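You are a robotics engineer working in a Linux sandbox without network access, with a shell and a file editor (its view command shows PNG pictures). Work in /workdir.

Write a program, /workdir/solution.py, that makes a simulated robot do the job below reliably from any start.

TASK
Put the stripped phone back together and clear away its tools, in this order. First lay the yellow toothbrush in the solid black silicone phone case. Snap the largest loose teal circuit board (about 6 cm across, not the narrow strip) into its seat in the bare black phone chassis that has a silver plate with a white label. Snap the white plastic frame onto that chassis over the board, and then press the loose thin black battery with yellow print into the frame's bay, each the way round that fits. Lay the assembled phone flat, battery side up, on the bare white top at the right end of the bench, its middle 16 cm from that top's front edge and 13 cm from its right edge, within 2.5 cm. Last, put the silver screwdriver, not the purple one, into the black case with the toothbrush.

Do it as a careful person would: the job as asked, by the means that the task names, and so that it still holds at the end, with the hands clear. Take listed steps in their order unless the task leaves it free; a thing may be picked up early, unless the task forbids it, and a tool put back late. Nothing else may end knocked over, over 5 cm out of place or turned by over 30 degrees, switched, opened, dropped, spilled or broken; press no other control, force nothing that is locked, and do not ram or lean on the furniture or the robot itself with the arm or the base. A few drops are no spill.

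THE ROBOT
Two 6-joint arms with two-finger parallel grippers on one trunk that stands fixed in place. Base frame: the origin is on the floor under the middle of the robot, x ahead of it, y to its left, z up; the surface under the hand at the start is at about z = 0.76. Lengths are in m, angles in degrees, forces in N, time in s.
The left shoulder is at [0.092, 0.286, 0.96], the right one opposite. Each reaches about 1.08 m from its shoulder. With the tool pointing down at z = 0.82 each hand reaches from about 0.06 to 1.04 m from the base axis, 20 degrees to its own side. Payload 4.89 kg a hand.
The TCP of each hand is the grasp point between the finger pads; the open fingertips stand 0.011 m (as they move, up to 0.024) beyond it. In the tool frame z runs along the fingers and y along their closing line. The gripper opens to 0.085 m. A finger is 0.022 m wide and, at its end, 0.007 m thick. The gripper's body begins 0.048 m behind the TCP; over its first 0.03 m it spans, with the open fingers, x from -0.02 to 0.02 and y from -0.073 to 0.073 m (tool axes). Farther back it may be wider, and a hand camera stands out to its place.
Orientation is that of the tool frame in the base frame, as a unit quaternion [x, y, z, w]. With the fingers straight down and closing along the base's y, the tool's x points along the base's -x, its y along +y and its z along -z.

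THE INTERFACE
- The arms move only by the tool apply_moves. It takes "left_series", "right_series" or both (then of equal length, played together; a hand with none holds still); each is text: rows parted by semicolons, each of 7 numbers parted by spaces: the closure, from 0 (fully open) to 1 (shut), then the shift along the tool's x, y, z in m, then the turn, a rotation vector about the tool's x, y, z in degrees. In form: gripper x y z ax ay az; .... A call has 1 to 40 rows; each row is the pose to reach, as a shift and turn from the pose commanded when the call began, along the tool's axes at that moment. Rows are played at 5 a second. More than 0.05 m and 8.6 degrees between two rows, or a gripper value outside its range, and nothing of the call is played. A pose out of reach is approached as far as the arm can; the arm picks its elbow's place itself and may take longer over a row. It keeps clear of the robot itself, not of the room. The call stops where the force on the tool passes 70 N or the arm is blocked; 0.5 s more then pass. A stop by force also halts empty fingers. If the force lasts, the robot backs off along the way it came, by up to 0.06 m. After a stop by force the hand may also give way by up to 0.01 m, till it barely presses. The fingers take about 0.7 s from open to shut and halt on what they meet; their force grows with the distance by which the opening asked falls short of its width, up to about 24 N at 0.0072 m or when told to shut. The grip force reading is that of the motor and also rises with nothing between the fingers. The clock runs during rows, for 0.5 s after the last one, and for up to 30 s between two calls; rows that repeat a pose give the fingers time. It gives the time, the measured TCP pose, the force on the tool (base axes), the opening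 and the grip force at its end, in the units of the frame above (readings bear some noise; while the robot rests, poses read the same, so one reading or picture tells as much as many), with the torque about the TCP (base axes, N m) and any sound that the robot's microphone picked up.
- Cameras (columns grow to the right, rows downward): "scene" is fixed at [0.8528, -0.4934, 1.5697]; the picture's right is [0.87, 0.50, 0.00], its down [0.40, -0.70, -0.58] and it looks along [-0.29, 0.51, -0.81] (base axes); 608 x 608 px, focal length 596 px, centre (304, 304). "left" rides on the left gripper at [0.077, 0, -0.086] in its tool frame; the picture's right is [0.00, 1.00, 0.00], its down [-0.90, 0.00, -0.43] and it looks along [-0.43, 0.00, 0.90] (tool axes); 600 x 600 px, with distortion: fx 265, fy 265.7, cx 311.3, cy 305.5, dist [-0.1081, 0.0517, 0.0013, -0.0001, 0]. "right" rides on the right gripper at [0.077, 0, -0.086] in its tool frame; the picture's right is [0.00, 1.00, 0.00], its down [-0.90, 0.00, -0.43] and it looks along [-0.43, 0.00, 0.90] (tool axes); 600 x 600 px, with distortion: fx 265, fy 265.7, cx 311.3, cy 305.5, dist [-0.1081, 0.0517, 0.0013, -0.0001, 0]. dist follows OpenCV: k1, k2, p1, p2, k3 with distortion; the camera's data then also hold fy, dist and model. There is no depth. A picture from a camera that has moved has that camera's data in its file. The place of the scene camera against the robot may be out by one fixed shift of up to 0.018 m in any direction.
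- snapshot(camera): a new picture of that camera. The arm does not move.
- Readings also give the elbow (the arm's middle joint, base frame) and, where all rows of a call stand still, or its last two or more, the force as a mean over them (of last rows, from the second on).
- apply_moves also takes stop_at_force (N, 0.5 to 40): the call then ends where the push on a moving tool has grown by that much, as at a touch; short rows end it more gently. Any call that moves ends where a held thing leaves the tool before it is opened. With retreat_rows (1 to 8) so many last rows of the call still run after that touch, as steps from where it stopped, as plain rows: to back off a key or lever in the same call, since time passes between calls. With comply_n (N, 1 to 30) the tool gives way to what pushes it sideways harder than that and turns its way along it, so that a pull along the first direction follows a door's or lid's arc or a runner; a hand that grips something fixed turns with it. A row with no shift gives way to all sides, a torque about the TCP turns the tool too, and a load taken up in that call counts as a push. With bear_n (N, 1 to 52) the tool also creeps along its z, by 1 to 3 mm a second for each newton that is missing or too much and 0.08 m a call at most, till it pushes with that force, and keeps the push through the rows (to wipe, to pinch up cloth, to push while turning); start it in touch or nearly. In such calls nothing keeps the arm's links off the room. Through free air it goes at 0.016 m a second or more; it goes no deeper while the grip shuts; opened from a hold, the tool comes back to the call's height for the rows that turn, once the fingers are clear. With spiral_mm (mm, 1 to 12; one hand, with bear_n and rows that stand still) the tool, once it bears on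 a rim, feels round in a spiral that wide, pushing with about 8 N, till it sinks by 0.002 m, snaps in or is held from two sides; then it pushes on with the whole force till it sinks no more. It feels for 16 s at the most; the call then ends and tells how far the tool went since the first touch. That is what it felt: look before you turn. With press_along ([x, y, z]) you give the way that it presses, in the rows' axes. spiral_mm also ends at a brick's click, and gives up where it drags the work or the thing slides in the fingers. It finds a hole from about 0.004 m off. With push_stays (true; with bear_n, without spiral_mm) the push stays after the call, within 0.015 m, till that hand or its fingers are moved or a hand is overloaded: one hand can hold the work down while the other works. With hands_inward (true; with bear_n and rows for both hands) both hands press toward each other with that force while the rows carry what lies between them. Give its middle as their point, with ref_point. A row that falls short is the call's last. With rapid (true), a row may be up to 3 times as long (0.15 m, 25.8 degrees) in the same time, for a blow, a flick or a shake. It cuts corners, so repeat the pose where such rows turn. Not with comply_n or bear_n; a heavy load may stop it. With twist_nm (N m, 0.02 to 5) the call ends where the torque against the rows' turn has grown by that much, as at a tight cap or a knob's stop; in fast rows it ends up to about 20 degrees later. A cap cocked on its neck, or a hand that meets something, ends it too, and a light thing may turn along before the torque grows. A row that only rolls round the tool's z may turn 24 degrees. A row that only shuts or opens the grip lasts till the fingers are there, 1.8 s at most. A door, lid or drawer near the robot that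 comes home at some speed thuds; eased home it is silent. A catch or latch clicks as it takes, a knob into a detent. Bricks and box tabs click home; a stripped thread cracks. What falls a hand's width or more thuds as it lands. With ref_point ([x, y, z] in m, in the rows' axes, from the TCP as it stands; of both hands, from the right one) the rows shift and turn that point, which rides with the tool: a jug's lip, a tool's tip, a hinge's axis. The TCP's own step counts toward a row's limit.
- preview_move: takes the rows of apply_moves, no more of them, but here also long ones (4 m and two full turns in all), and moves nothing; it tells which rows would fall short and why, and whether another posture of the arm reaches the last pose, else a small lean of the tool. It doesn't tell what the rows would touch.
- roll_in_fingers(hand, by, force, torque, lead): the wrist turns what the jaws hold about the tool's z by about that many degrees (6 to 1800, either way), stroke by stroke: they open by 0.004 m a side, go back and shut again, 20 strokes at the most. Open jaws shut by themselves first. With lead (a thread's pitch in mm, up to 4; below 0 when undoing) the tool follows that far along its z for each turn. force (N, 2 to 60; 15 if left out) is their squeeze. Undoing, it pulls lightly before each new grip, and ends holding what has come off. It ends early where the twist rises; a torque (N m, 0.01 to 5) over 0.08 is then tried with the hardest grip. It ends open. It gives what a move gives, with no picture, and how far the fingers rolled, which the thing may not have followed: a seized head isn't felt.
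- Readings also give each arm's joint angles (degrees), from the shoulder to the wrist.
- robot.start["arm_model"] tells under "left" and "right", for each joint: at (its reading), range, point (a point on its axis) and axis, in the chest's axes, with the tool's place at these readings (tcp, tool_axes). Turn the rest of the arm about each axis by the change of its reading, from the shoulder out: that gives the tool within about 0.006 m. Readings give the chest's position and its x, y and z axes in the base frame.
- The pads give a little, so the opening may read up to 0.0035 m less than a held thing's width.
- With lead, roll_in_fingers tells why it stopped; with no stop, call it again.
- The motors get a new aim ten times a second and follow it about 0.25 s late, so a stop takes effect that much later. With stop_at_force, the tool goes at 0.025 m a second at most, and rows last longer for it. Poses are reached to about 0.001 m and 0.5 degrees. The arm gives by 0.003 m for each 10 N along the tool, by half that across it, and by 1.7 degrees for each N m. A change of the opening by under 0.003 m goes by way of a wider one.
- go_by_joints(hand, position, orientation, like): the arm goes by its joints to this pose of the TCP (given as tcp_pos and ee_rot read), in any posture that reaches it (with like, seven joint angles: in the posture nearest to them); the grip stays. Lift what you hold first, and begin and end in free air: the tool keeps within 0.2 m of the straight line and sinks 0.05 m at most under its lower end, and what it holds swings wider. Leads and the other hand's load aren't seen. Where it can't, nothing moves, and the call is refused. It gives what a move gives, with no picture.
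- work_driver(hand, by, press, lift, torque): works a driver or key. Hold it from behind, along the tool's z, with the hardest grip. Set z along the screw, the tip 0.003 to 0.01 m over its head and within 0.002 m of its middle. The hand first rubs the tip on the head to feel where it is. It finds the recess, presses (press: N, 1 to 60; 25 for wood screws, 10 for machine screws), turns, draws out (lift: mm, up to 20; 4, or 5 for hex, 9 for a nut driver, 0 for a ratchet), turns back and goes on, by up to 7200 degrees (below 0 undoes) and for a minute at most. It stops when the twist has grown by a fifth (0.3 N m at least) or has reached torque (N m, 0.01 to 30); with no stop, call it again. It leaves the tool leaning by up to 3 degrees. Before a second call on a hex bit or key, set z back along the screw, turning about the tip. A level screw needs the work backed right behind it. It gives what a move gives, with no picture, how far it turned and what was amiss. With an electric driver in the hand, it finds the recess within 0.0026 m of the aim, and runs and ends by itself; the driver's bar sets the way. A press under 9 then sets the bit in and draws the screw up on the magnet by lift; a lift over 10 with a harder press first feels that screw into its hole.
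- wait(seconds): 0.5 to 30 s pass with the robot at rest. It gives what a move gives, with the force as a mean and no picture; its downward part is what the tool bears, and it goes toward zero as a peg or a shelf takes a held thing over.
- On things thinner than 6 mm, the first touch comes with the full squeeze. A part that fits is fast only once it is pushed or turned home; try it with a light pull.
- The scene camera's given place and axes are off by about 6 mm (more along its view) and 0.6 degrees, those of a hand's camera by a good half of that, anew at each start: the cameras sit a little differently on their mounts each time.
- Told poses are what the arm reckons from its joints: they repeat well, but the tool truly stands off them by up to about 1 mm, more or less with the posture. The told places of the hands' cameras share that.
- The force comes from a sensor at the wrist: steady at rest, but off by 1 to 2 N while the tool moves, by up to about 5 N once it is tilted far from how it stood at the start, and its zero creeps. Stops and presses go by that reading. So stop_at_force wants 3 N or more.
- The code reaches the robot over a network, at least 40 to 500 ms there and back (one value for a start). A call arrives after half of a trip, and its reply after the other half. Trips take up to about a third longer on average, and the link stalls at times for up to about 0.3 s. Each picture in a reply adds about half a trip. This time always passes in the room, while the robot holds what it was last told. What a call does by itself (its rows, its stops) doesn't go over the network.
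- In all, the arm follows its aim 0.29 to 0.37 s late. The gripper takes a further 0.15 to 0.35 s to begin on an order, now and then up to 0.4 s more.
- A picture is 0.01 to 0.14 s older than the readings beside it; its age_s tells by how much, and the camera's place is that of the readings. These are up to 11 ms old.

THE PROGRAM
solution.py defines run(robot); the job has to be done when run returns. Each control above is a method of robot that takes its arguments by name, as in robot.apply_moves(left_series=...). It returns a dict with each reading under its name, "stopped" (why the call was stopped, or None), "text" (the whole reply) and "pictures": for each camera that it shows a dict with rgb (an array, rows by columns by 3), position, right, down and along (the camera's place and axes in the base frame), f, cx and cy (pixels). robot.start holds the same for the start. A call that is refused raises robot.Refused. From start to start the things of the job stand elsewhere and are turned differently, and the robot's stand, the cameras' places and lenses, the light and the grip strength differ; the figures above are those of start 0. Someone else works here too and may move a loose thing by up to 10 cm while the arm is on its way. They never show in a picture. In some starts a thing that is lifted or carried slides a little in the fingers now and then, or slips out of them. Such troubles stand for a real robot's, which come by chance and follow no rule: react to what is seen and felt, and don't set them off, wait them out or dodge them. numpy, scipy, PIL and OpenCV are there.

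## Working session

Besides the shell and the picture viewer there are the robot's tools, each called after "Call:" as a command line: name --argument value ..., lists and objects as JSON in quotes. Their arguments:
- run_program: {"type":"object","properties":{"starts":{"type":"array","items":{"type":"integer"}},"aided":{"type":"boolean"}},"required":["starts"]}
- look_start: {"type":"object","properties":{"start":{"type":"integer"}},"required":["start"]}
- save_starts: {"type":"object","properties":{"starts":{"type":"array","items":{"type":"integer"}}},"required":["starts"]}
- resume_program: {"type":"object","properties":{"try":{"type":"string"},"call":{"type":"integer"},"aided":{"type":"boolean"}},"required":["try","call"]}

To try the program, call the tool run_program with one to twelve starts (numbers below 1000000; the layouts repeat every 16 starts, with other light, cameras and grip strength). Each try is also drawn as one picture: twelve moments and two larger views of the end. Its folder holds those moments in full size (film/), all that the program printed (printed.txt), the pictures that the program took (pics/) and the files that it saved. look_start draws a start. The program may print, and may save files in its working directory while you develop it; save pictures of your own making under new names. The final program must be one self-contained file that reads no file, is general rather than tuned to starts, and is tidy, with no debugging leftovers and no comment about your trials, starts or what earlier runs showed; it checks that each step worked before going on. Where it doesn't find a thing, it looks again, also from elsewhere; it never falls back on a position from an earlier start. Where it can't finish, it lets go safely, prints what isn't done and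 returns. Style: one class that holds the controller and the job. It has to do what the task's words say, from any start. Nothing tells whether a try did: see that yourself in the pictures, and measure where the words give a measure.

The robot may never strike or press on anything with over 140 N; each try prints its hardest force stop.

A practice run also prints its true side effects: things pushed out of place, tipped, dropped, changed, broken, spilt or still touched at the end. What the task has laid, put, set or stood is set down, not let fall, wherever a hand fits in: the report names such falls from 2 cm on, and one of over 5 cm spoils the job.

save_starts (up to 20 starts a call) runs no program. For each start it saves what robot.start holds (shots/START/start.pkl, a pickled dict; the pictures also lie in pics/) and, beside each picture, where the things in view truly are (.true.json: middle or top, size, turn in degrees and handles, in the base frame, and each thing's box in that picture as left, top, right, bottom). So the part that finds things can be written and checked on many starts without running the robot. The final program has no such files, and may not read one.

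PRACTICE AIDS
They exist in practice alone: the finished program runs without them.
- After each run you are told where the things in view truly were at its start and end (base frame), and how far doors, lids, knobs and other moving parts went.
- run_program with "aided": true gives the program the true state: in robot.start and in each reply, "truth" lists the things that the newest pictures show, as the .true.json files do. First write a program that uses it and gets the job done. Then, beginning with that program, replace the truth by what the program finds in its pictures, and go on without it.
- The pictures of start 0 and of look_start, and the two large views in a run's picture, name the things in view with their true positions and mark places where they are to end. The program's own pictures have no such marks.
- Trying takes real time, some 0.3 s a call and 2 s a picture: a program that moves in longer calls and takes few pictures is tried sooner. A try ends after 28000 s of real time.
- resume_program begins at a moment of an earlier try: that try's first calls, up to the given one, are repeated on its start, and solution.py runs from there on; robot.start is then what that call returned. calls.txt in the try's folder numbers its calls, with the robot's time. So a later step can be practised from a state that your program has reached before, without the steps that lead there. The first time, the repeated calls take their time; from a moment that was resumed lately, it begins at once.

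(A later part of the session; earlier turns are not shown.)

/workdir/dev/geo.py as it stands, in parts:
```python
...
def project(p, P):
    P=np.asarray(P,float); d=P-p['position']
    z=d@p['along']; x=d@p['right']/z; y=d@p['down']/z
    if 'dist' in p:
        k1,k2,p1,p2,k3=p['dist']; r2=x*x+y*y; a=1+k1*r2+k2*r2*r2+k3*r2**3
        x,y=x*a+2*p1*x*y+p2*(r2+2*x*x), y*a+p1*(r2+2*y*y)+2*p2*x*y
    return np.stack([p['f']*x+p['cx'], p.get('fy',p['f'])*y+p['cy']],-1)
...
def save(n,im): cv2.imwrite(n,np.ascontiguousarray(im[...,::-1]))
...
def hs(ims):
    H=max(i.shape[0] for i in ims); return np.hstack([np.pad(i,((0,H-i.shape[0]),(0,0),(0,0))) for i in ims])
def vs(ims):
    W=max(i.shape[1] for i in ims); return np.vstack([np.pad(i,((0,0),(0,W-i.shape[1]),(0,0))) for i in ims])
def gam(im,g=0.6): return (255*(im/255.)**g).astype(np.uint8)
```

View /workdir/dev/a.png

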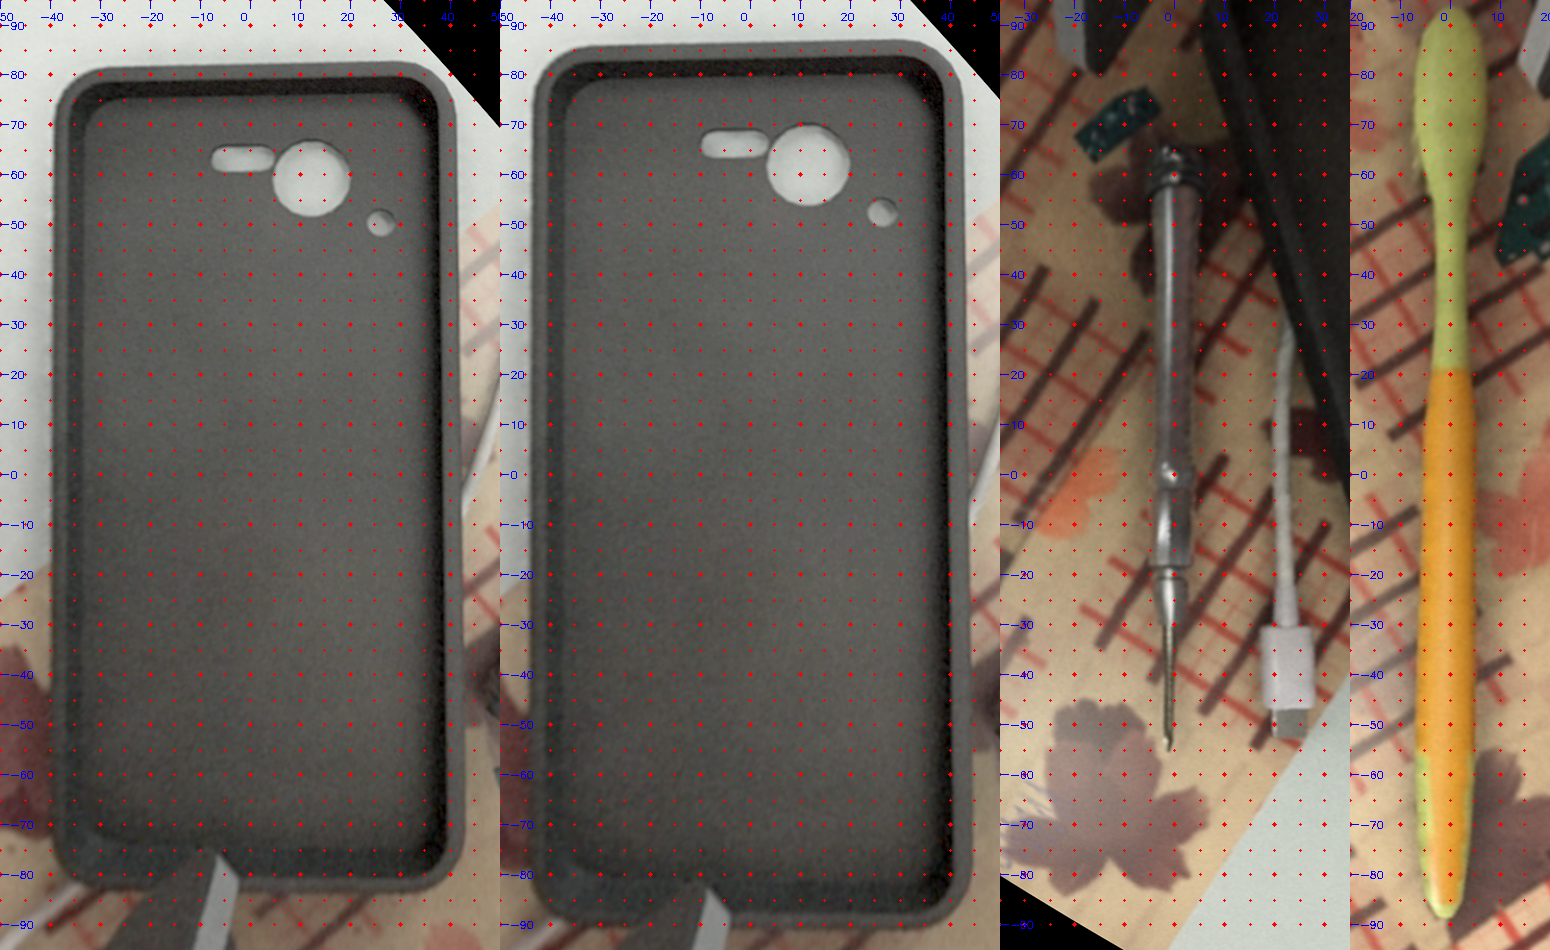

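```bash
cd /workdir; mkdir -p src; cat > src/1_head.py <<'E'
"""Reassemble the stripped phone and clear its tools away into the silicone case.

Every thing is described by the edges that a camera sees on it.  The hand cameras are
calibrated on the tablecloth, the things are found by these edges, and each part is lined up
with its seat in pictures that show both.  Heights are felt by touch.
"""
import math
from types import SimpleNamespace

import cv2
import numpy as np
from scipy import fft
from scipy.optimize import least_squares
from scipy.spatial.transform import Rotation

MM = 0.001
TABLE = 0.76

# How the inside of an outline differs from its outside, as weights of log red, green and blue.
BRIGHT = (0.33, 0.34, 0.33)
DARK = (-0.33, -0.34, -0.33)
WHITE = (0.0, 0.2, 0.8)
CLEAR = (0.0, -0.2, -0.8)
BLACK = (-0.7, -0.3, 0.0)
TEAL = (-1.0, 0.5, 0.5)
YELLOW = (0.5, 0.5, -1.0)
STEEL = (-1.0, 0.0, 1.0)

# Outlines in mm, in each thing's own axes (y along it, z up from its underside):
# (kind, numbers, height of the upper edge, height of the lower edge, contrast).
# A box is (left, bottom, right, top, corner radius); a ring is a polygon and a line an open one,
# both with the inside to their left; a rod is a list of (y, radius).
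PLATE = [
    ("box", (-27.5, -50.1, 23.3, 6.7, 1.5), 3.0, 3.0, BRIGHT),
    ("box", (-16.2, -26.4, 15.1, -1.1, 2.0), 3.0, 3.0, BRIGHT),
    ("box", (-25.1, -0.1, -21.3, 3.7, 1.9), 3.0, 3.0, DARK),
    ("box", (16.6, -47.6, 20.4, -43.8, 1.9), 3.0, 3.0, DARK),
    ("box", (-24.8, -32.4, -23.4, -12.9, 0.6), 3.0, 3.0, DARK),
    ("box", (19.2, -26.4, 20.6, -6.9, 0.6), 3.0, 3.0, DARK),
]
SHAPES = {
    "chassis": PLATE + [
        ("box", (-32.0, -66.0, 32.0, 66.0, 8.0), 4.8, 0.5, BLACK),
        ("ring", ((2.0, 15.1), (6.1, 15.1), (6.1, 9.1), (9.5, 9.1), (9.6, 20.9), (11.6, 20.9), (11.6, 9.1),
                  (14.3, 9.1), (14.3, 20.9), (15.6, 20.9), (15.6, 10.2), (19.1, 10.2), (19.1, 8.6),
                  (26.8, 8.6), (26.8, 24.7), (4.1, 24.7), (2.0, 20.4)), 3.4, 3.4, BRIGHT),
        ("box", (-12.6, 20.6, -3.6, 30.1, 2.0), 3.3, 3.3, BRIGHT),
        ("box", (-5.1, 42.7, 3.8, 49.1, 1.5), 3.0, 3.0, BRIGHT),
        ("box", (-22.5, 42.3, -17.9, 54.1, 1.5), 2.9, 2.9, BRIGHT),
    ],
    "board": [
        ("ring", ((-26.9, -13.6), (-12.9, -27.7), (-9.8, -27.7), (-9.5, -20.2), (-6.4, -20.2), (-6.4, -9.7),
                  (2.6, -9.5), (2.6, -2.5), (23.5, -2.5), (24.5, -15.0), (28.0, -15.0), (28.0, 14.1),
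                  (19.1, 26.5), (-19.6, 26.5), (-28.2, 15.0)), 0.9, 0.0, TEAL),
        ("box", (-28.0, -6.2, 2.2, 19.2, 2.0), 2.3, 2.3, BRIGHT),
        ("box", (-23.6, -1.6, -2.3, 14.8, 0.5), 2.3, 2.3, DARK),
        ("box", (2.8, -0.7, 26.2, 18.8, 2.0), 2.3, 2.3, BRIGHT),
        ("box", (4.2, 0.7, 24.8, 17.4, 1.0), 2.3, 2.3, DARK),
    ],
    "frame": [
        ("box", (-34.0, -68.1, 34.0, 68.1, 9.5), 5.8, 0.5, WHITE),
        ("box", (-27.7, -50.1, 23.7, 7.3, 0.3), 6.3, 5.1, CLEAR),
        ("box", (-4.7, 10.3, 14.8, 23.6, 0.3), 6.3, 5.1, CLEAR),
        ("box", (-27.7, 33.8, -17.2, 45.8, 0.3), 6.3, 5.1, CLEAR),
        ("box", (-5.7, 42.1, 5.7, 53.5, 3.5), 7.8, 7.8, CLEAR),
    ],
    "battery": [
        ("box", (-24.0, -27.0, 24.0, 27.0, 1.0), 4.6, 0.2, BLACK),
        ("box", (-12.1, -1.3, 12.1, 9.0, 0.2), 4.8, 4.8, YELLOW),
        ("box", (-24.0, -24.2, 24.0, -18.1, 0.2), 4.8, 4.8, YELLOW),
    ],
    "case": [
        ("box", (-41.0, -82.5, 41.0, 82.5, 11.0), 12.0, 3.0, DARK),
        ("box", (3.7, 53.0, 19.5, 68.8, 7.9), 3.0, 3.0, BRIGHT),
    ],
    "toothbrush": [
        ("rod", ((-90, 1.5), (-84, 4.2), (-72, 5.3), (-52, 5.8), (-12, 5.3), (8, 4.8), (18, 3.8), (28, 3.2),
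                 (43, 2.8), (53, 3.8), (62, 6.0), (72, 7.0), (80, 6.5), (87, 4.2), (90, 1.5)), 8.0, 8.0, YELLOW),
    ],
    "screwdriver": [
        ("rod", ((-60, 0.8), (-36, 1.1), (-25, 3.2), (-24, 3.8), (-5, 3.8), (-3, 4.2), (52, 4.2), (53, 5.4),
                 (58, 5.4), (61, 3.0)), 4.5, 4.5, STEEL),
    ],
    "corner": [
        ("line", ((0, 220), (0, 0), (220, 0)), 0.0, 0.0, BRIGHT),
    ],
}


E
cat > src/3_vision.py <<'E'
    # ---------------------------------------------------------------- geometry

    @staticmethod
    def pose(x, y, z, yaw):
        """A level pose as a 4 x 4 matrix; yaw in degrees."""
        matrix = np.eye(4)
        matrix[:3, :3] = Rotation.from_euler("z", yaw, degrees=True).as_matrix()
        matrix[:3, 3] = x, y, z
        return matrix

    @staticmethod
    def yaw(pose):
        return math.degrees(math.atan2(pose[1, 0] - pose[0, 1], pose[0, 0] + pose[1, 1]))

    @staticmethod
    def tilt(pose):
        return math.degrees(math.acos(min(1.0, pose[2, 2])))

    @staticmethod
    def wrap(angle):
        return (angle + 180.0) % 360.0 - 180.0

    @staticmethod
    def apply(pose, points):
        return np.asarray(points, float) @ pose[:3, :3].T + pose[:3, 3]

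    @staticmethod
    def nudged(pose, change):
        """The pose shifted by change[:3] and turned about its own origin by change[3:], in base axes."""
        result = pose.copy()
        result[:3, :3] = Rotation.from_rotvec(change[3:6]).as_matrix() @ pose[:3, :3]
        result[:3, 3] += change[:3]
        return result

    @staticmethod
    def corners(kind, numbers):
        """The corners of an outline, in m."""
        if kind == "box":
            left, bottom, right, top, r = numbers
            centres = ((right - r, top - r), (left + r, top - r), (left + r, bottom + r), (right - r, bottom + r))
            numbers = [(x + r * math.cos(a), y + r * math.sin(a)) for k, (x, y) in enumerate(centres)
                       for a in np.linspace(k * math.pi / 2, (k + 1) * math.pi / 2, 7)]
        elif kind == "rod":
            numbers = [(r, y) for y, r in numbers] + [(-r, y) for y, r in numbers[::-1]]
        return np.array(list(numbers) + ([] if kind == "line" else [numbers[0]]), float) * MM

    def edge_model(self, shapes, spacing=1.2 * MM):
        """Points along the outlines, with their outward normals, heights and contrasts."""
        rows = []
        for index, (kind, numbers, upper, lower, contrast) in enumerate(shapes):
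            corners = self.corners(kind, numbers)
            sides = np.diff(corners, axis=0)
            lengths = np.linalg.norm(sides, axis=1)
            ends = np.cumsum(lengths)
            for s in np.arange(spacing / 2, ends[-1], spacing):
                k = np.searchsorted(ends, s)
                along = sides[k] / lengths[k]
                point = corners[k + 1] - along * (ends[k] - s)
                rows.append([*point, upper * MM, lower * MM, along[1], -along[0], index, *contrast])
        rows = np.array(rows)
        holes = np.all(rows[:, 7:] == CLEAR, axis=1)
        return SimpleNamespace(xy=rows[:, :2], upper=rows[:, 2], lower=rows[:, 3], outline=rows[:, 6].astype(int),
                               normal=np.c_[rows[:, 4:6], np.zeros(len(rows))], contrast=rows[:, 7:], hole=holes)

    # ---------------------------------------------------------------- pictures

    @staticmethod
    def finger_length(width):
        """How far the fingertips stand beyond the TCP at this opening; they swing on a linkage."""
        return math.sqrt(0.0575 ** 2 - (width / 2 - 0.0055) ** 2) - 0.0333

    def make_view(self, picture, tool, width, correction):
        """A picture with its corrected camera, its log colours and a mask of what the gripper leaves free."""
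        rgb = np.asarray(picture["rgb"], np.float32)
        view = SimpleNamespace(told=picture, tool=tool, log=np.log(cv2.GaussianBlur(rgb, (0, 0), 0.6) + 12.0))
        self.correct(view, correction)
        view.free = np.zeros(rgb.shape[:2], np.uint8)
        view.free[4:-4, 4:-4] = 1
        tip, half = self.finger_length(width), width / 2
        self.mask_box(view, tool, (-0.03, 0.022), (-0.04, 0.04), (-0.06, -0.045))
        for side in (-1, 1):
            self.mask_box(view, tool, (-0.013, 0.013), (side * (half - 0.001), side * (half + 0.01)), (-0.03, tip + MM))
            self.mask_box(view, tool, (-0.02, 0.018), (side * (half + 0.002), side * (half + 0.03)), (-0.05, tip - 0.03))
            self.mask_box(view, tool, (-0.02, 0.02), (side * min(half, 0.028), side * 0.075), (-0.06, tip - 0.045))
        view.free[int(0.84 * len(rgb)):] = 0
        return view

    @staticmethod
    def correct(view, correction):
        """Set the view's camera from the told one and a correction (shift, turn, focal scale)."""
        told = view.told
        axes = Rotation.from_matrix(np.column_stack([told["right"], told["down"], told["along"]]))
        view.position = np.asarray(told["position"]) + axes.apply(correction[:3])
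        view.axes = (axes * Rotation.from_rotvec(correction[3:6])).as_matrix()
        view.focal = np.array([told["f"], told.get("fy", told["f"])]) * (1 + correction[6])
        view.centre = np.array([told["cx"], told["cy"]])
        view.dist = np.asarray(told.get("dist", np.zeros(5)), float)

    def mask_box(self, view, pose, xs, ys, zs):
        """Mark what a box hides in the view."""
        grid = np.stack(np.meshgrid(*(np.linspace(*span, 3) for span in (xs, ys, zs))), -1).reshape(-1, 3)
        pixels = self.project(view, self.apply(pose, grid))
        cv2.fillConvexPoly(view.free, cv2.convexHull(np.round(pixels).astype(np.int32)), 0)

    @staticmethod
    def project(view, points):
        local = (points - view.position) @ view.axes
        depth = np.maximum(local[..., 2], 1e-3)
        x, y = np.clip(local[..., 0] / depth, -2, 2), np.clip(local[..., 1] / depth, -2, 2)
        k1, k2, p1, p2, k3 = view.dist
        r2 = x * x + y * y
        radial = 1 + r2 * (k1 + r2 * (k2 + r2 * k3))
        bent = np.stack([x * radial + 2 * p1 * x * y + p2 * (r2 + 2 * x * x),
                         y * radial + p1 * (r2 + 2 * y * y) + 2 * p2 * x * y], -1)
        return bent * view.focal + view.centre

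    @staticmethod
    def on_table(view, pixels):
        """Where the rays through these pixels meet the table."""
        matrix = np.array([[view.focal[0], 0, view.centre[0]], [0, view.focal[1], view.centre[1]], [0, 0, 1]])
        flat = cv2.undistortPointsIter(np.asarray(pixels, float).reshape(-1, 1, 2), matrix, view.dist, None, None,
                                       (cv2.TERM_CRITERIA_COUNT, 12, 0)).reshape(-1, 2)
        rays = np.c_[flat, np.ones(len(flat))] @ view.axes.T
        return view.position + rays * ((TABLE - view.position[2]) / rays[:, 2:])

    @staticmethod
    def sample(image, pixels, smooth=True):
        return cv2.remap(image, pixels.astype(np.float32), None, cv2.INTER_LINEAR if smooth else cv2.INTER_NEAREST)

    def top_view(self, view, centre, count, pitch, z):
        """The plane at height z as seen from above: log colours, where they are valid, and each cell's place."""
        steps = (np.arange(count) - count // 2) * pitch
        x, y = np.meshgrid(centre[0] + steps, centre[1] + steps)
        places = np.stack([x, y, np.full_like(x, z)], -1)
        pixels = self.project(view, places)
        blur = 0.4 * pitch * view.focal[0] / (view.position[2] - z)
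        log = cv2.GaussianBlur(view.log, (0, 0), blur) if blur > 0.6 else view.log
        valid = cv2.erode(self.sample(view.free, pixels, False), np.ones((5, 5), np.uint8)) > 0
        return self.sample(log, pixels), valid, places

    # ---------------------------------------------------------------- finding things by their edges

    def fit(self, view, model, guess, slack=3 * MM, lift=0.3 * MM, lean=0.2):
        """Fit a model's pose to the edges near a guess.

        slack is how far off the guess may be; lift (m) and lean (degrees) say how freely height and tilt may
        change.  The result has the pose, the share of the edges in view and the share of those that were found.
        """
        prior = 1 / np.array([0.05, 0.05, lift, math.radians(lean), math.radians(lean), 1.0])
        delta = np.array([1e-5] * 3 + [1e-4] * 3)
        scale = view.focal[0] / np.linalg.norm(guess[:3, 3] - view.position)
        widest = max(slack * scale, 2.5)
        change = np.zeros(6)
        for reach in (widest, widest, max(widest / 2, 2.5), max(widest / 3, 2.0), 2.0, 2.0):
            pose = self.nudged(guess, change)
            edges = self.edges_near(view, model, pose, reach)
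            use = edges.found
            if use.sum() < 15:
                return SimpleNamespace(pose=guess, seen=edges.visible.mean(), score=0.0, hits=use, visible=edges.visible)
            slopes = np.stack([
                np.sum((self.project(view, self.apply(self.nudged(guess, change + step), edges.points[use]))
                        - edges.pixels[use]) * edges.across[use], 1) / size
                for step, size in zip(np.diag(delta), delta)], 1)
            step = np.zeros(6)
            for _ in range(6):
                misfit = edges.offset[use] - slopes @ step
                weight = edges.weight[use] / (1 + (misfit / (0.25 * reach)) ** 2) / reach ** 2
                step = np.linalg.solve(slopes.T @ (slopes * weight[:, None]) + np.diag(prior ** 2),
                                       slopes.T @ (weight * edges.offset[use]) - prior ** 2 * change)
            change += step
        pose = self.nudged(guess, change)
        edges = self.edges_near(view, model, pose, 2.5)
        hits = edges.found & edges.aligned & (np.abs(edges.offset) < max(1.0, 0.5 * MM * scale))
        return SimpleNamespace(pose=pose, seen=edges.visible.mean(), score=hits.sum() / max(edges.visible.sum(), 1),
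                               hits=hits, visible=edges.visible)

    def edges_near(self, view, model, pose, reach):
        """For each model point, the strongest fitting edge within reach pixels across its outline."""
        eye = (view.position - pose[:3, 3]) @ pose[:3, :3]
        facing = np.sum((eye[:2] - model.xy) * model.normal[:, :2], 1) > 0
        points = np.c_[model.xy, np.where(facing != model.hole, model.lower, model.upper)]
        pixels = self.project(view, self.apply(pose, points))
        along = self.project(view, self.apply(pose, points + 1e-4 * np.cross([0, 0, 1], model.normal))) - pixels
        along /= np.linalg.norm(along, axis=1, keepdims=True) + 1e-12
        across = np.c_[-along[:, 1], along[:, 0]]
        offsets = np.arange(-math.ceil(2 * reach) - 3, math.ceil(2 * reach) + 4) / 2
        line = pixels[:, None] + offsets[:, None] * across[:, None]
        visible = self.sample(view.free, line[:, len(offsets) // 2 - 4:len(offsets) // 2 + 5], False).all(1)
        before, middle, after = (np.einsum("nkc,nc->nk", self.sample(view.log, line + k * along[:, None]), model.contrast)
                                 for k in (-1, 0, 1))
        profile = (before + middle + after) / 3
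        drop = profile[:, :-4] - profile[:, 4:]
        inner, left, right = drop[:, 1:-1], drop[:, :-2], drop[:, 2:]
        peaks = (inner >= left) & (inner > right) & (inner > 0.04)
        merit = peaks * np.sqrt(np.maximum(inner, 0)) * np.exp(-0.5 * (offsets[3:-3] / reach) ** 2)
        rows, best = np.arange(len(points)), merit.argmax(1)
        a, b, c = left[rows, best], inner[rows, best], right[rows, best]
        offset = offsets[3:-3][best] + 0.25 * (a - c) / np.minimum(a - 2 * b + c, -1e-6)
        aligned = np.abs(after - before)[rows, best + 3] < 0.55 * b
        return SimpleNamespace(points=points, pixels=pixels, across=across, offset=offset, aligned=aligned,
                               visible=visible, found=visible & peaks.any(1),
                               weight=np.clip(b / 0.25, 0, 1) * np.where(aligned, 1.0, 0.2))

    def proposals(self, view, model, z, centre, count=6):
        """Likely level poses of a model in a view, from how well the edge directions agree."""
        size = 256
        pitch = float(np.clip((view.position[2] - TABLE) / 130, 1.3 * MM, 2.4 * MM))
        log, valid, places = self.top_view(view, centre, size, pitch, z + np.median(model.upper))
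        channels = []
        for contrast in np.unique(model.contrast, axis=0):
            plane = cv2.GaussianBlur(log @ contrast.astype(np.float32), (0, 0), 0.8)
            slope = (cv2.Sobel(plane, -1, 1, 0) + 1j * cv2.Sobel(plane, -1, 0, 1)) / 8
            field = -slope / np.sqrt(np.abs(slope) ** 2 + 0.03 ** 2) * valid
            channels.append((np.all(model.contrast == contrast, axis=1), fft.fft2(field.astype(np.complex64))))
        points = (model.xy[:, 0] + 1j * model.xy[:, 1]) / pitch
        normals = model.normal[:, 0] + 1j * model.normal[:, 1]
        turns = int(np.clip(2 * math.pi * np.abs(points).max() / 1.5, 60, 180))
        best, best_yaw = np.full((size, size), -1.0), np.zeros((size, size))
        for angle in np.arange(turns) * 2 * math.pi / turns:
            turned = points * np.exp(1j * angle)
            rows, columns = np.round(turned.imag).astype(int) % size, np.round(turned.real).astype(int) % size
            total = 0
            for members, spectrum in channels:
                template = np.zeros((size, size), np.complex64)
                np.add.at(template, (rows[members], columns[members]), normals[members] * np.exp(1j * angle))
                total = total + spectrum * np.conj(fft.fft2(template))
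            agreement = fft.ifft2(total).real / len(points)
            best_yaw[agreement > best] = math.degrees(angle)
            best = np.maximum(best, agreement)
        found = []
        for _ in range(count):
            row, column = np.unravel_index(best.argmax(), best.shape)
            found.append(self.pose(*places[row, column, :2], z, self.wrap(best_yaw[row, column])))
            best[max(row - 4, 0):row + 5, max(column - 4, 0):column + 5] = -1
        return found

    def search(self, view, model, z=TABLE):
        """Fits of a model anywhere in a view, best first."""
        centre = self.on_table(view, [view.centre - (0, 20)])[0]
        fits = [self.fit(view, model, guess) for guess in self.proposals(view, model, z, centre)]
        return sorted(fits, key=lambda fit: -fit.score * min(fit.seen + 0.3, 1.0))

    # ---------------------------------------------------------------- calibration

    def common_points(self, first, second):
        """Pixels of the same spots of the tablecloth in two views."""
        centre = np.mean([self.on_table(view, [view.centre - (0, 60)])[0] for view in (first, second)], 0)
        pitch, images, masks = 0.6 * MM, [], []
        for view in (first, second):
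            log, valid, places = self.top_view(view, centre, 500, pitch, TABLE)
            detail = cv2.GaussianBlur(log.mean(2), (0, 0), 0.6) - cv2.GaussianBlur(log.mean(2), (0, 0), 6)
            detail /= np.sqrt(cv2.GaussianBlur(detail ** 2, (0, 0), 10) + 1e-3)
            images.append(np.clip(128 + 50 * detail * valid, 0, 255).astype(np.uint8))
            masks.append(valid & (log[..., 0] - log[..., 2] > 0.12))
        shared = cv2.erode(cv2.morphologyEx((masks[0] & masks[1]).astype(np.uint8), cv2.MORPH_CLOSE, np.ones((7, 7))),
                           np.ones((17, 17)))
        start = cv2.goodFeaturesToTrack(images[0], 300, 0.03, 10, mask=shared, blockSize=9)
        if start is None:
            return np.zeros((0, 2)), np.zeros((0, 2))
        flow = dict(winSize=(21, 21), maxLevel=2)
        there, followed, error = cv2.calcOpticalFlowPyrLK(images[0], images[1], start, None, **flow)
        back = cv2.calcOpticalFlowPyrLK(images[1], images[0], there, None, **flow)[0]
        good = (followed[:, 0] > 0) & (error[:, 0] < 22) & (np.linalg.norm(back - start, axis=2)[:, 0] < 0.3)
        return tuple(self.project(view, places[0, 0] + np.pad(cells[good, 0] * pitch, ((0, 0), (0, 1))))
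                     for view, cells in ((first, start), (second, there)))

    def solve_camera(self, views):
        """The camera correction that makes the views agree on the cloth, with the misfit and the number of spots."""
        spread = np.array([5 * MM] * 3 + [math.radians(0.6)] * 3 + [0.002])
        pairs = [(a, b) for k, a in enumerate(views) for b in views[k + 1:]]
        scaled = np.zeros(7)

        def misfit(values):
            for view in views:
                self.correct(view, values * spread)
            gaps = [(self.on_table(a, pa) - self.on_table(b, pb))[:, :2].ravel() / MM for a, b, pa, pb in spots]
            return np.concatenate(gaps + [0.1 * values] * 20)

        for tolerance in (0.6, 0.2):
            spots = [(a, b, *self.common_points(a, b)) for a, b in pairs]
            spots = [spot for spot in spots if len(spot[2]) >= 8]
            scaled = least_squares(misfit, scaled, loss="cauchy", f_scale=tolerance).x
            error = np.median(np.abs(misfit(scaled))) * MM
        return scaled * spread, error, sum(len(spot[2]) for spot in spots)

E
cat > dev/vt.py <<'E'
import sys,time,json; sys.path.insert(0,'/workdir/dev')
from geo import save,hs,vs,gam,grid,pickle
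exec(open('/workdir/src/1_head.py').read()+'class V:\n'+open('/workdir/src/3_vision.py').read())
v=V(); M={k:v.edge_model(s) for k,s in SHAPES.items()}
def toolpose(p,q):
    T=np.eye(4); T[:3,:3]=Rotation.from_quat(q).as_matrix(); T[:3,3]=p; return T
def mk(d,x=np.zeros(7)): return v.make_view(d,toolpose(d['tcp'],d['quat']),d['w'],x)
def draw(view,fits,k=3,pad=15,mask=True):
    im=gam(view.told['rgb'],0.75); 
    if mask: im=np.where(view.free[...,None]>0,im,(im*0.6+np.array([0,0,90])).astype(np.uint8))
    im=cv2.resize(im,None,fx=k,fy=k,interpolation=cv2.INTER_CUBIC); A=[]
    for m,f in fits:
        e=v.edges_near(view,m,f.pose,2); A.append(e.pixels)
        for p,h,vi in zip(e.pixels,f.hits,f.visible):
            cv2.circle(im,(int(round(p[0]*k+(k-1)/2)),int(round(p[1]*k+(k-1)/2))),1,(0,255,0) if h else ((255,0,0) if vi else (0,0,255)),-1)
    if not A or pad is None: return im
    A=np.vstack(A); lo=np.clip(A.min(0)-pad,0,590).astype(int)*k; hi=np.clip(A.max(0)+pad,10,600).astype(int)*k
    return im[lo[1]:hi[1],lo[0]:hi[0]]
def desc(f): return '%7.2f %7.2f %5.2f yaw %7.2f tilt %.1f seen %.2f score %.2f'%(*(f.pose[:2,3]*1000),(f.pose[2,3]-TABLE)*1000,v.yaw(f.pose),v.tilt(f.pose),f.seen,f.score)
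E
cat > dev/t.py <<'E'
from vt import *
L={d['name']:d for d in pickle.load(open('runs/003_start0/log.pkl','rb'))}
L.update({d['name']:d for d in pickle.load(open('runs/002_start0/log.pkl','rb'))})
for ks in (['frame_a','frame_b','frame_c'],['battery_a','battery_b','battery_c'],['chassis_a','chassis_b','chassis_c'],['cal_0','cal_60','cal_-60','frame_a','frame_c','battery_a','battery_c','chassis_a','chassis_c']):
    t=time.time(); x,e,n=v.solve_camera([mk(L[k]) for k in ks]); print(np.round(x[:3]*1000,2),np.round(np.degrees(x[3:6]),2),x[6].round(4),e,n,time.time()-t)
np.save('dev/x0.npy',x)
ims=[]
for k,n in (('chassis','chassis'),('frame','frame'),('board','board'),('battery','battery'),('case','case'),('toothbrush','brush'),('screwdriver','driver')):
    for s in ('a','b','c','90','150','-90'):
        if f'{n}_{s}' not in L: continue
        w=mk(L[f'{n}_{s}'],x); t=time.time(); F=v.search(w,M[k]); print(k,s,desc(F[0]),[round(f.score,2) for f in F[1:]],'%.1fs'%(time.time()-t))
        if s=='a': ims.append(draw(w,[(M[k],F[0])],2))
save('dev/a.png',vs([hs(ims[:2]+[vs(ims[2:4])]+[ims[6]]),hs(ims[4:6])]))
E
rm -f dev/a.png; python3 dev/t.py
```

```text
[-2.02 -2.75 -1.25] [0.14 0.09 0.79] 0.0039 6.117763192281522e-05 416 1.103515863418579
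[-2.67 -2.64 -0.96] [0.18 0.34 0.35] 0.0054 6.508144972158791e-05 551 1.1098146438598633
[-2.39 -2.94 -0.48] [0.09 0.19 0.7 ] 0.0006 6.390049105961526e-05 317 1.0291955471038818
[-2.39 -2.76 -0.78] [0.15 0.19 0.63] 0.0017 0.00012234926643700517 3839 10.64844012260437
chassis a  762.67  159.60 -0.13 yaw  -90.59 tilt 0.1 seen 1.00 score 0.85 [np.float64(0.46), np.float64(0.45), np.float64(0.28), np.float64(0.27), np.float64(0.25)] 0.8s
chassis b  762.54  159.70  0.08 yaw  -90.50 tilt 0.2 seen 1.00 score 0.84 [np.float64(0.48), np.float64(0.46), np.float64(0.29), np.float64(0.28), np.float64(0.23)] 0.8s
chassis c  762.49  159.68  0.06 yaw  -90.52 tilt 0.1 seen 0.96 score 0.82 [np.float64(0.38), np.float64(0.36), np.float64(0.25), np.float64(0.23), np.float64(0.21)] 0.9s
chassis 90  762.42  159.89 -0.09 yaw  -90.67 tilt 0.1 seen 1.00 score 0.73 [np.float64(0.41), np.float64(0.38), np.float64(0.33), np.float64(0.3), np.float64(0.24)] 1.0s
chassis 150  762.57  159.74  0.14 yaw  -90.70 tilt 0.1 seen 1.00 score 0.79 [np.float64(0.38), np.float64(0.36), np.float64(0.24), np.float64(0.21), np.float64(0.18)] 0.9s
chassis -90  762.46  159.50 -0.19 yaw  -90.64 tilt 0.2 seen 1.00 score 0.90 [np.float64(0.47), np.float64(0.46), np.float64(0.46), np.float64(0.31), np.float64(0.23)] 0.9s
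frame a  599.16  289.57  0.54 yaw  -90.02 tilt 0.1 seen 1.00 score 0.95 [np.float64(0.48), np.float64(0.47), np.float64(0.44), np.float64(0.41), np.float64(0.34)] 0.6s
frame b  598.87  289.71  0.65 yaw  -90.04 tilt 0.0 seen 1.00 score 0.89 [np.float64(0.89), np.float64(0.45), np.float64(0.38), np.float64(0.36), np.float64(0.31)] 0.6s
frame c  599.39  289.52  0.47 yaw  -89.99 tilt 0.0 seen 0.94 score 0.86 [np.float64(0.37), np.float64(0.36), np.float64(0.31), np.float64(0.28), np.float64(0.28)] 0.7s
frame 90  599.45  289.30  0.54 yaw  -89.99 tilt 0.1 seen 1.00 score 0.93 [np.float64(0.46), np.float64(0.39), np.float64(0.37), np.float64(0.37), np.float64(0.33)] 0.7s
frame 150  599.66  289.23  0.54 yaw  -90.08 tilt 0.0 seen 1.00 score 0.87 [np.float64(0.75), np.float64(0.42), np.float64(0.33), np.float64(0.26), np.float64(0.22)] 0.6s
frame -90  599.24  290.13  0.73 yaw  -89.90 tilt 0.2 seen 1.00 score 0.80 [np.float64(0.35), np.float64(0.32), np.float64(0.29), np.float64(0.24), np.float64(0.23)] 0.7s
board a  640.23  130.72 -0.09 yaw  -91.08 tilt 0.0 seen 1.00 score 0.79 [np.float64(0.32), np.float64(0.31), np.float64(0.21), np.float64(0.14), np.float64(0.1)] 0.5s
board b  640.30  130.53 -0.10 yaw  -90.99 tilt 0.0 seen 1.00 score 0.69 [np.float64(0.29), np.float64(0.28), np.float64(0.15), np.float64(0.12), np.float64(0.12)] 0.5s
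board c  640.15  131.02 -0.13 yaw  -91.14 tilt 0.0 seen 1.00 score 0.86 [np.float64(0.34), np.float64(0.34), np.float64(0.14), np.float64(0.11), np.float64(0.1)] 0.4s
board 90  640.43  131.02 -0.11 yaw  -91.17 tilt 0.1 seen 1.00 score 0.89 [np.float64(0.33), np.float64(0.33), np.float64(0.32), np.float64(0.18), np.float64(0.16)] 0.4s
board 150  640.11  130.88 -0.13 yaw  -91.09 tilt 0.0 seen 1.00 score 0.83 [np.float64(0.33), np.float64(0.3), np.float64(0.19), np.float64(0.18), np.float64(0.1)] 0.5s
board -90  640.14  130.45 -0.04 yaw  -91.19 tilt 0.1 seen 1.00 score 0.76 [np.float64(0.32), np.float64(0.23), np.float64(0.15), np.float64(0.12), np.float64(0.1)] 0.5s
battery a  789.02  289.75  0.18 yaw  -90.19 tilt 0.0 seen 1.00 score 0.72 [np.float64(0.47), np.float64(0.43), np.float64(0.4), np.float64(0.29), np.float64(0.25)] 0.4s
battery b  788.77  289.46  0.14 yaw  -90.28 tilt 0.1 seen 1.00 score 0.79 [np.float64(0.51), np.float64(0.47), np.float64(0.44), np.float64(0.37), np.float64(0.23)] 0.4s
battery c  789.38  289.47  0.22 yaw  -90.13 tilt 0.0 seen 1.00 score 0.73 [np.float64(0.52), np.float64(0.47), np.float64(0.45), np.float64(0.3), np.float64(0.22)] 0.4s
battery 90  789.32  289.53  0.20 yaw  -90.09 tilt 0.0 seen 1.00 score 0.83 [np.float64(0.82), np.float64(0.58), np.float64(0.49), np.float64(0.31), np.float64(0.16)] 0.4s
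battery 150  789.54  289.53  0.19 yaw  -89.78 tilt 0.0 seen 1.00 score 0.85 [np.float64(0.53), np.float64(0.53), np.float64(0.47), np.float64(0.28), np.float64(0.26)] 0.5s
battery -90  789.52  289.77  0.11 yaw  -89.97 tilt 0.0 seen 1.00 score 0.61 [np.float64(0.51), np.float64(0.4), np.float64(0.34), np.float64(0.3), np.float64(0.29)] 0.4s
case a  756.19  -34.89  0.14 yaw  140.76 tilt 0.1 seen 0.95 score 0.60 [np.float64(0.5), np.float64(0.4), np.float64(0.38), np.float64(0.22), np.float64(0.17)] 0.6s
toothbrush a  578.63  112.62  0.00 yaw  -34.06 tilt 0.0 seen 0.99 score 0.69 [np.float64(0.69), np.float64(0.69), np.float64(0.68), np.float64(0.68), np.float64(0.68)] 0.4s
screwdriver a  701.64    9.01 -0.00 yaw  -59.29 tilt 0.0 seen 1.00 score 0.45 [np.float64(0.45), np.float64(0.45), np.float64(0.44), np.float64(0.31), np.float64(0.26)] 0.4s
```

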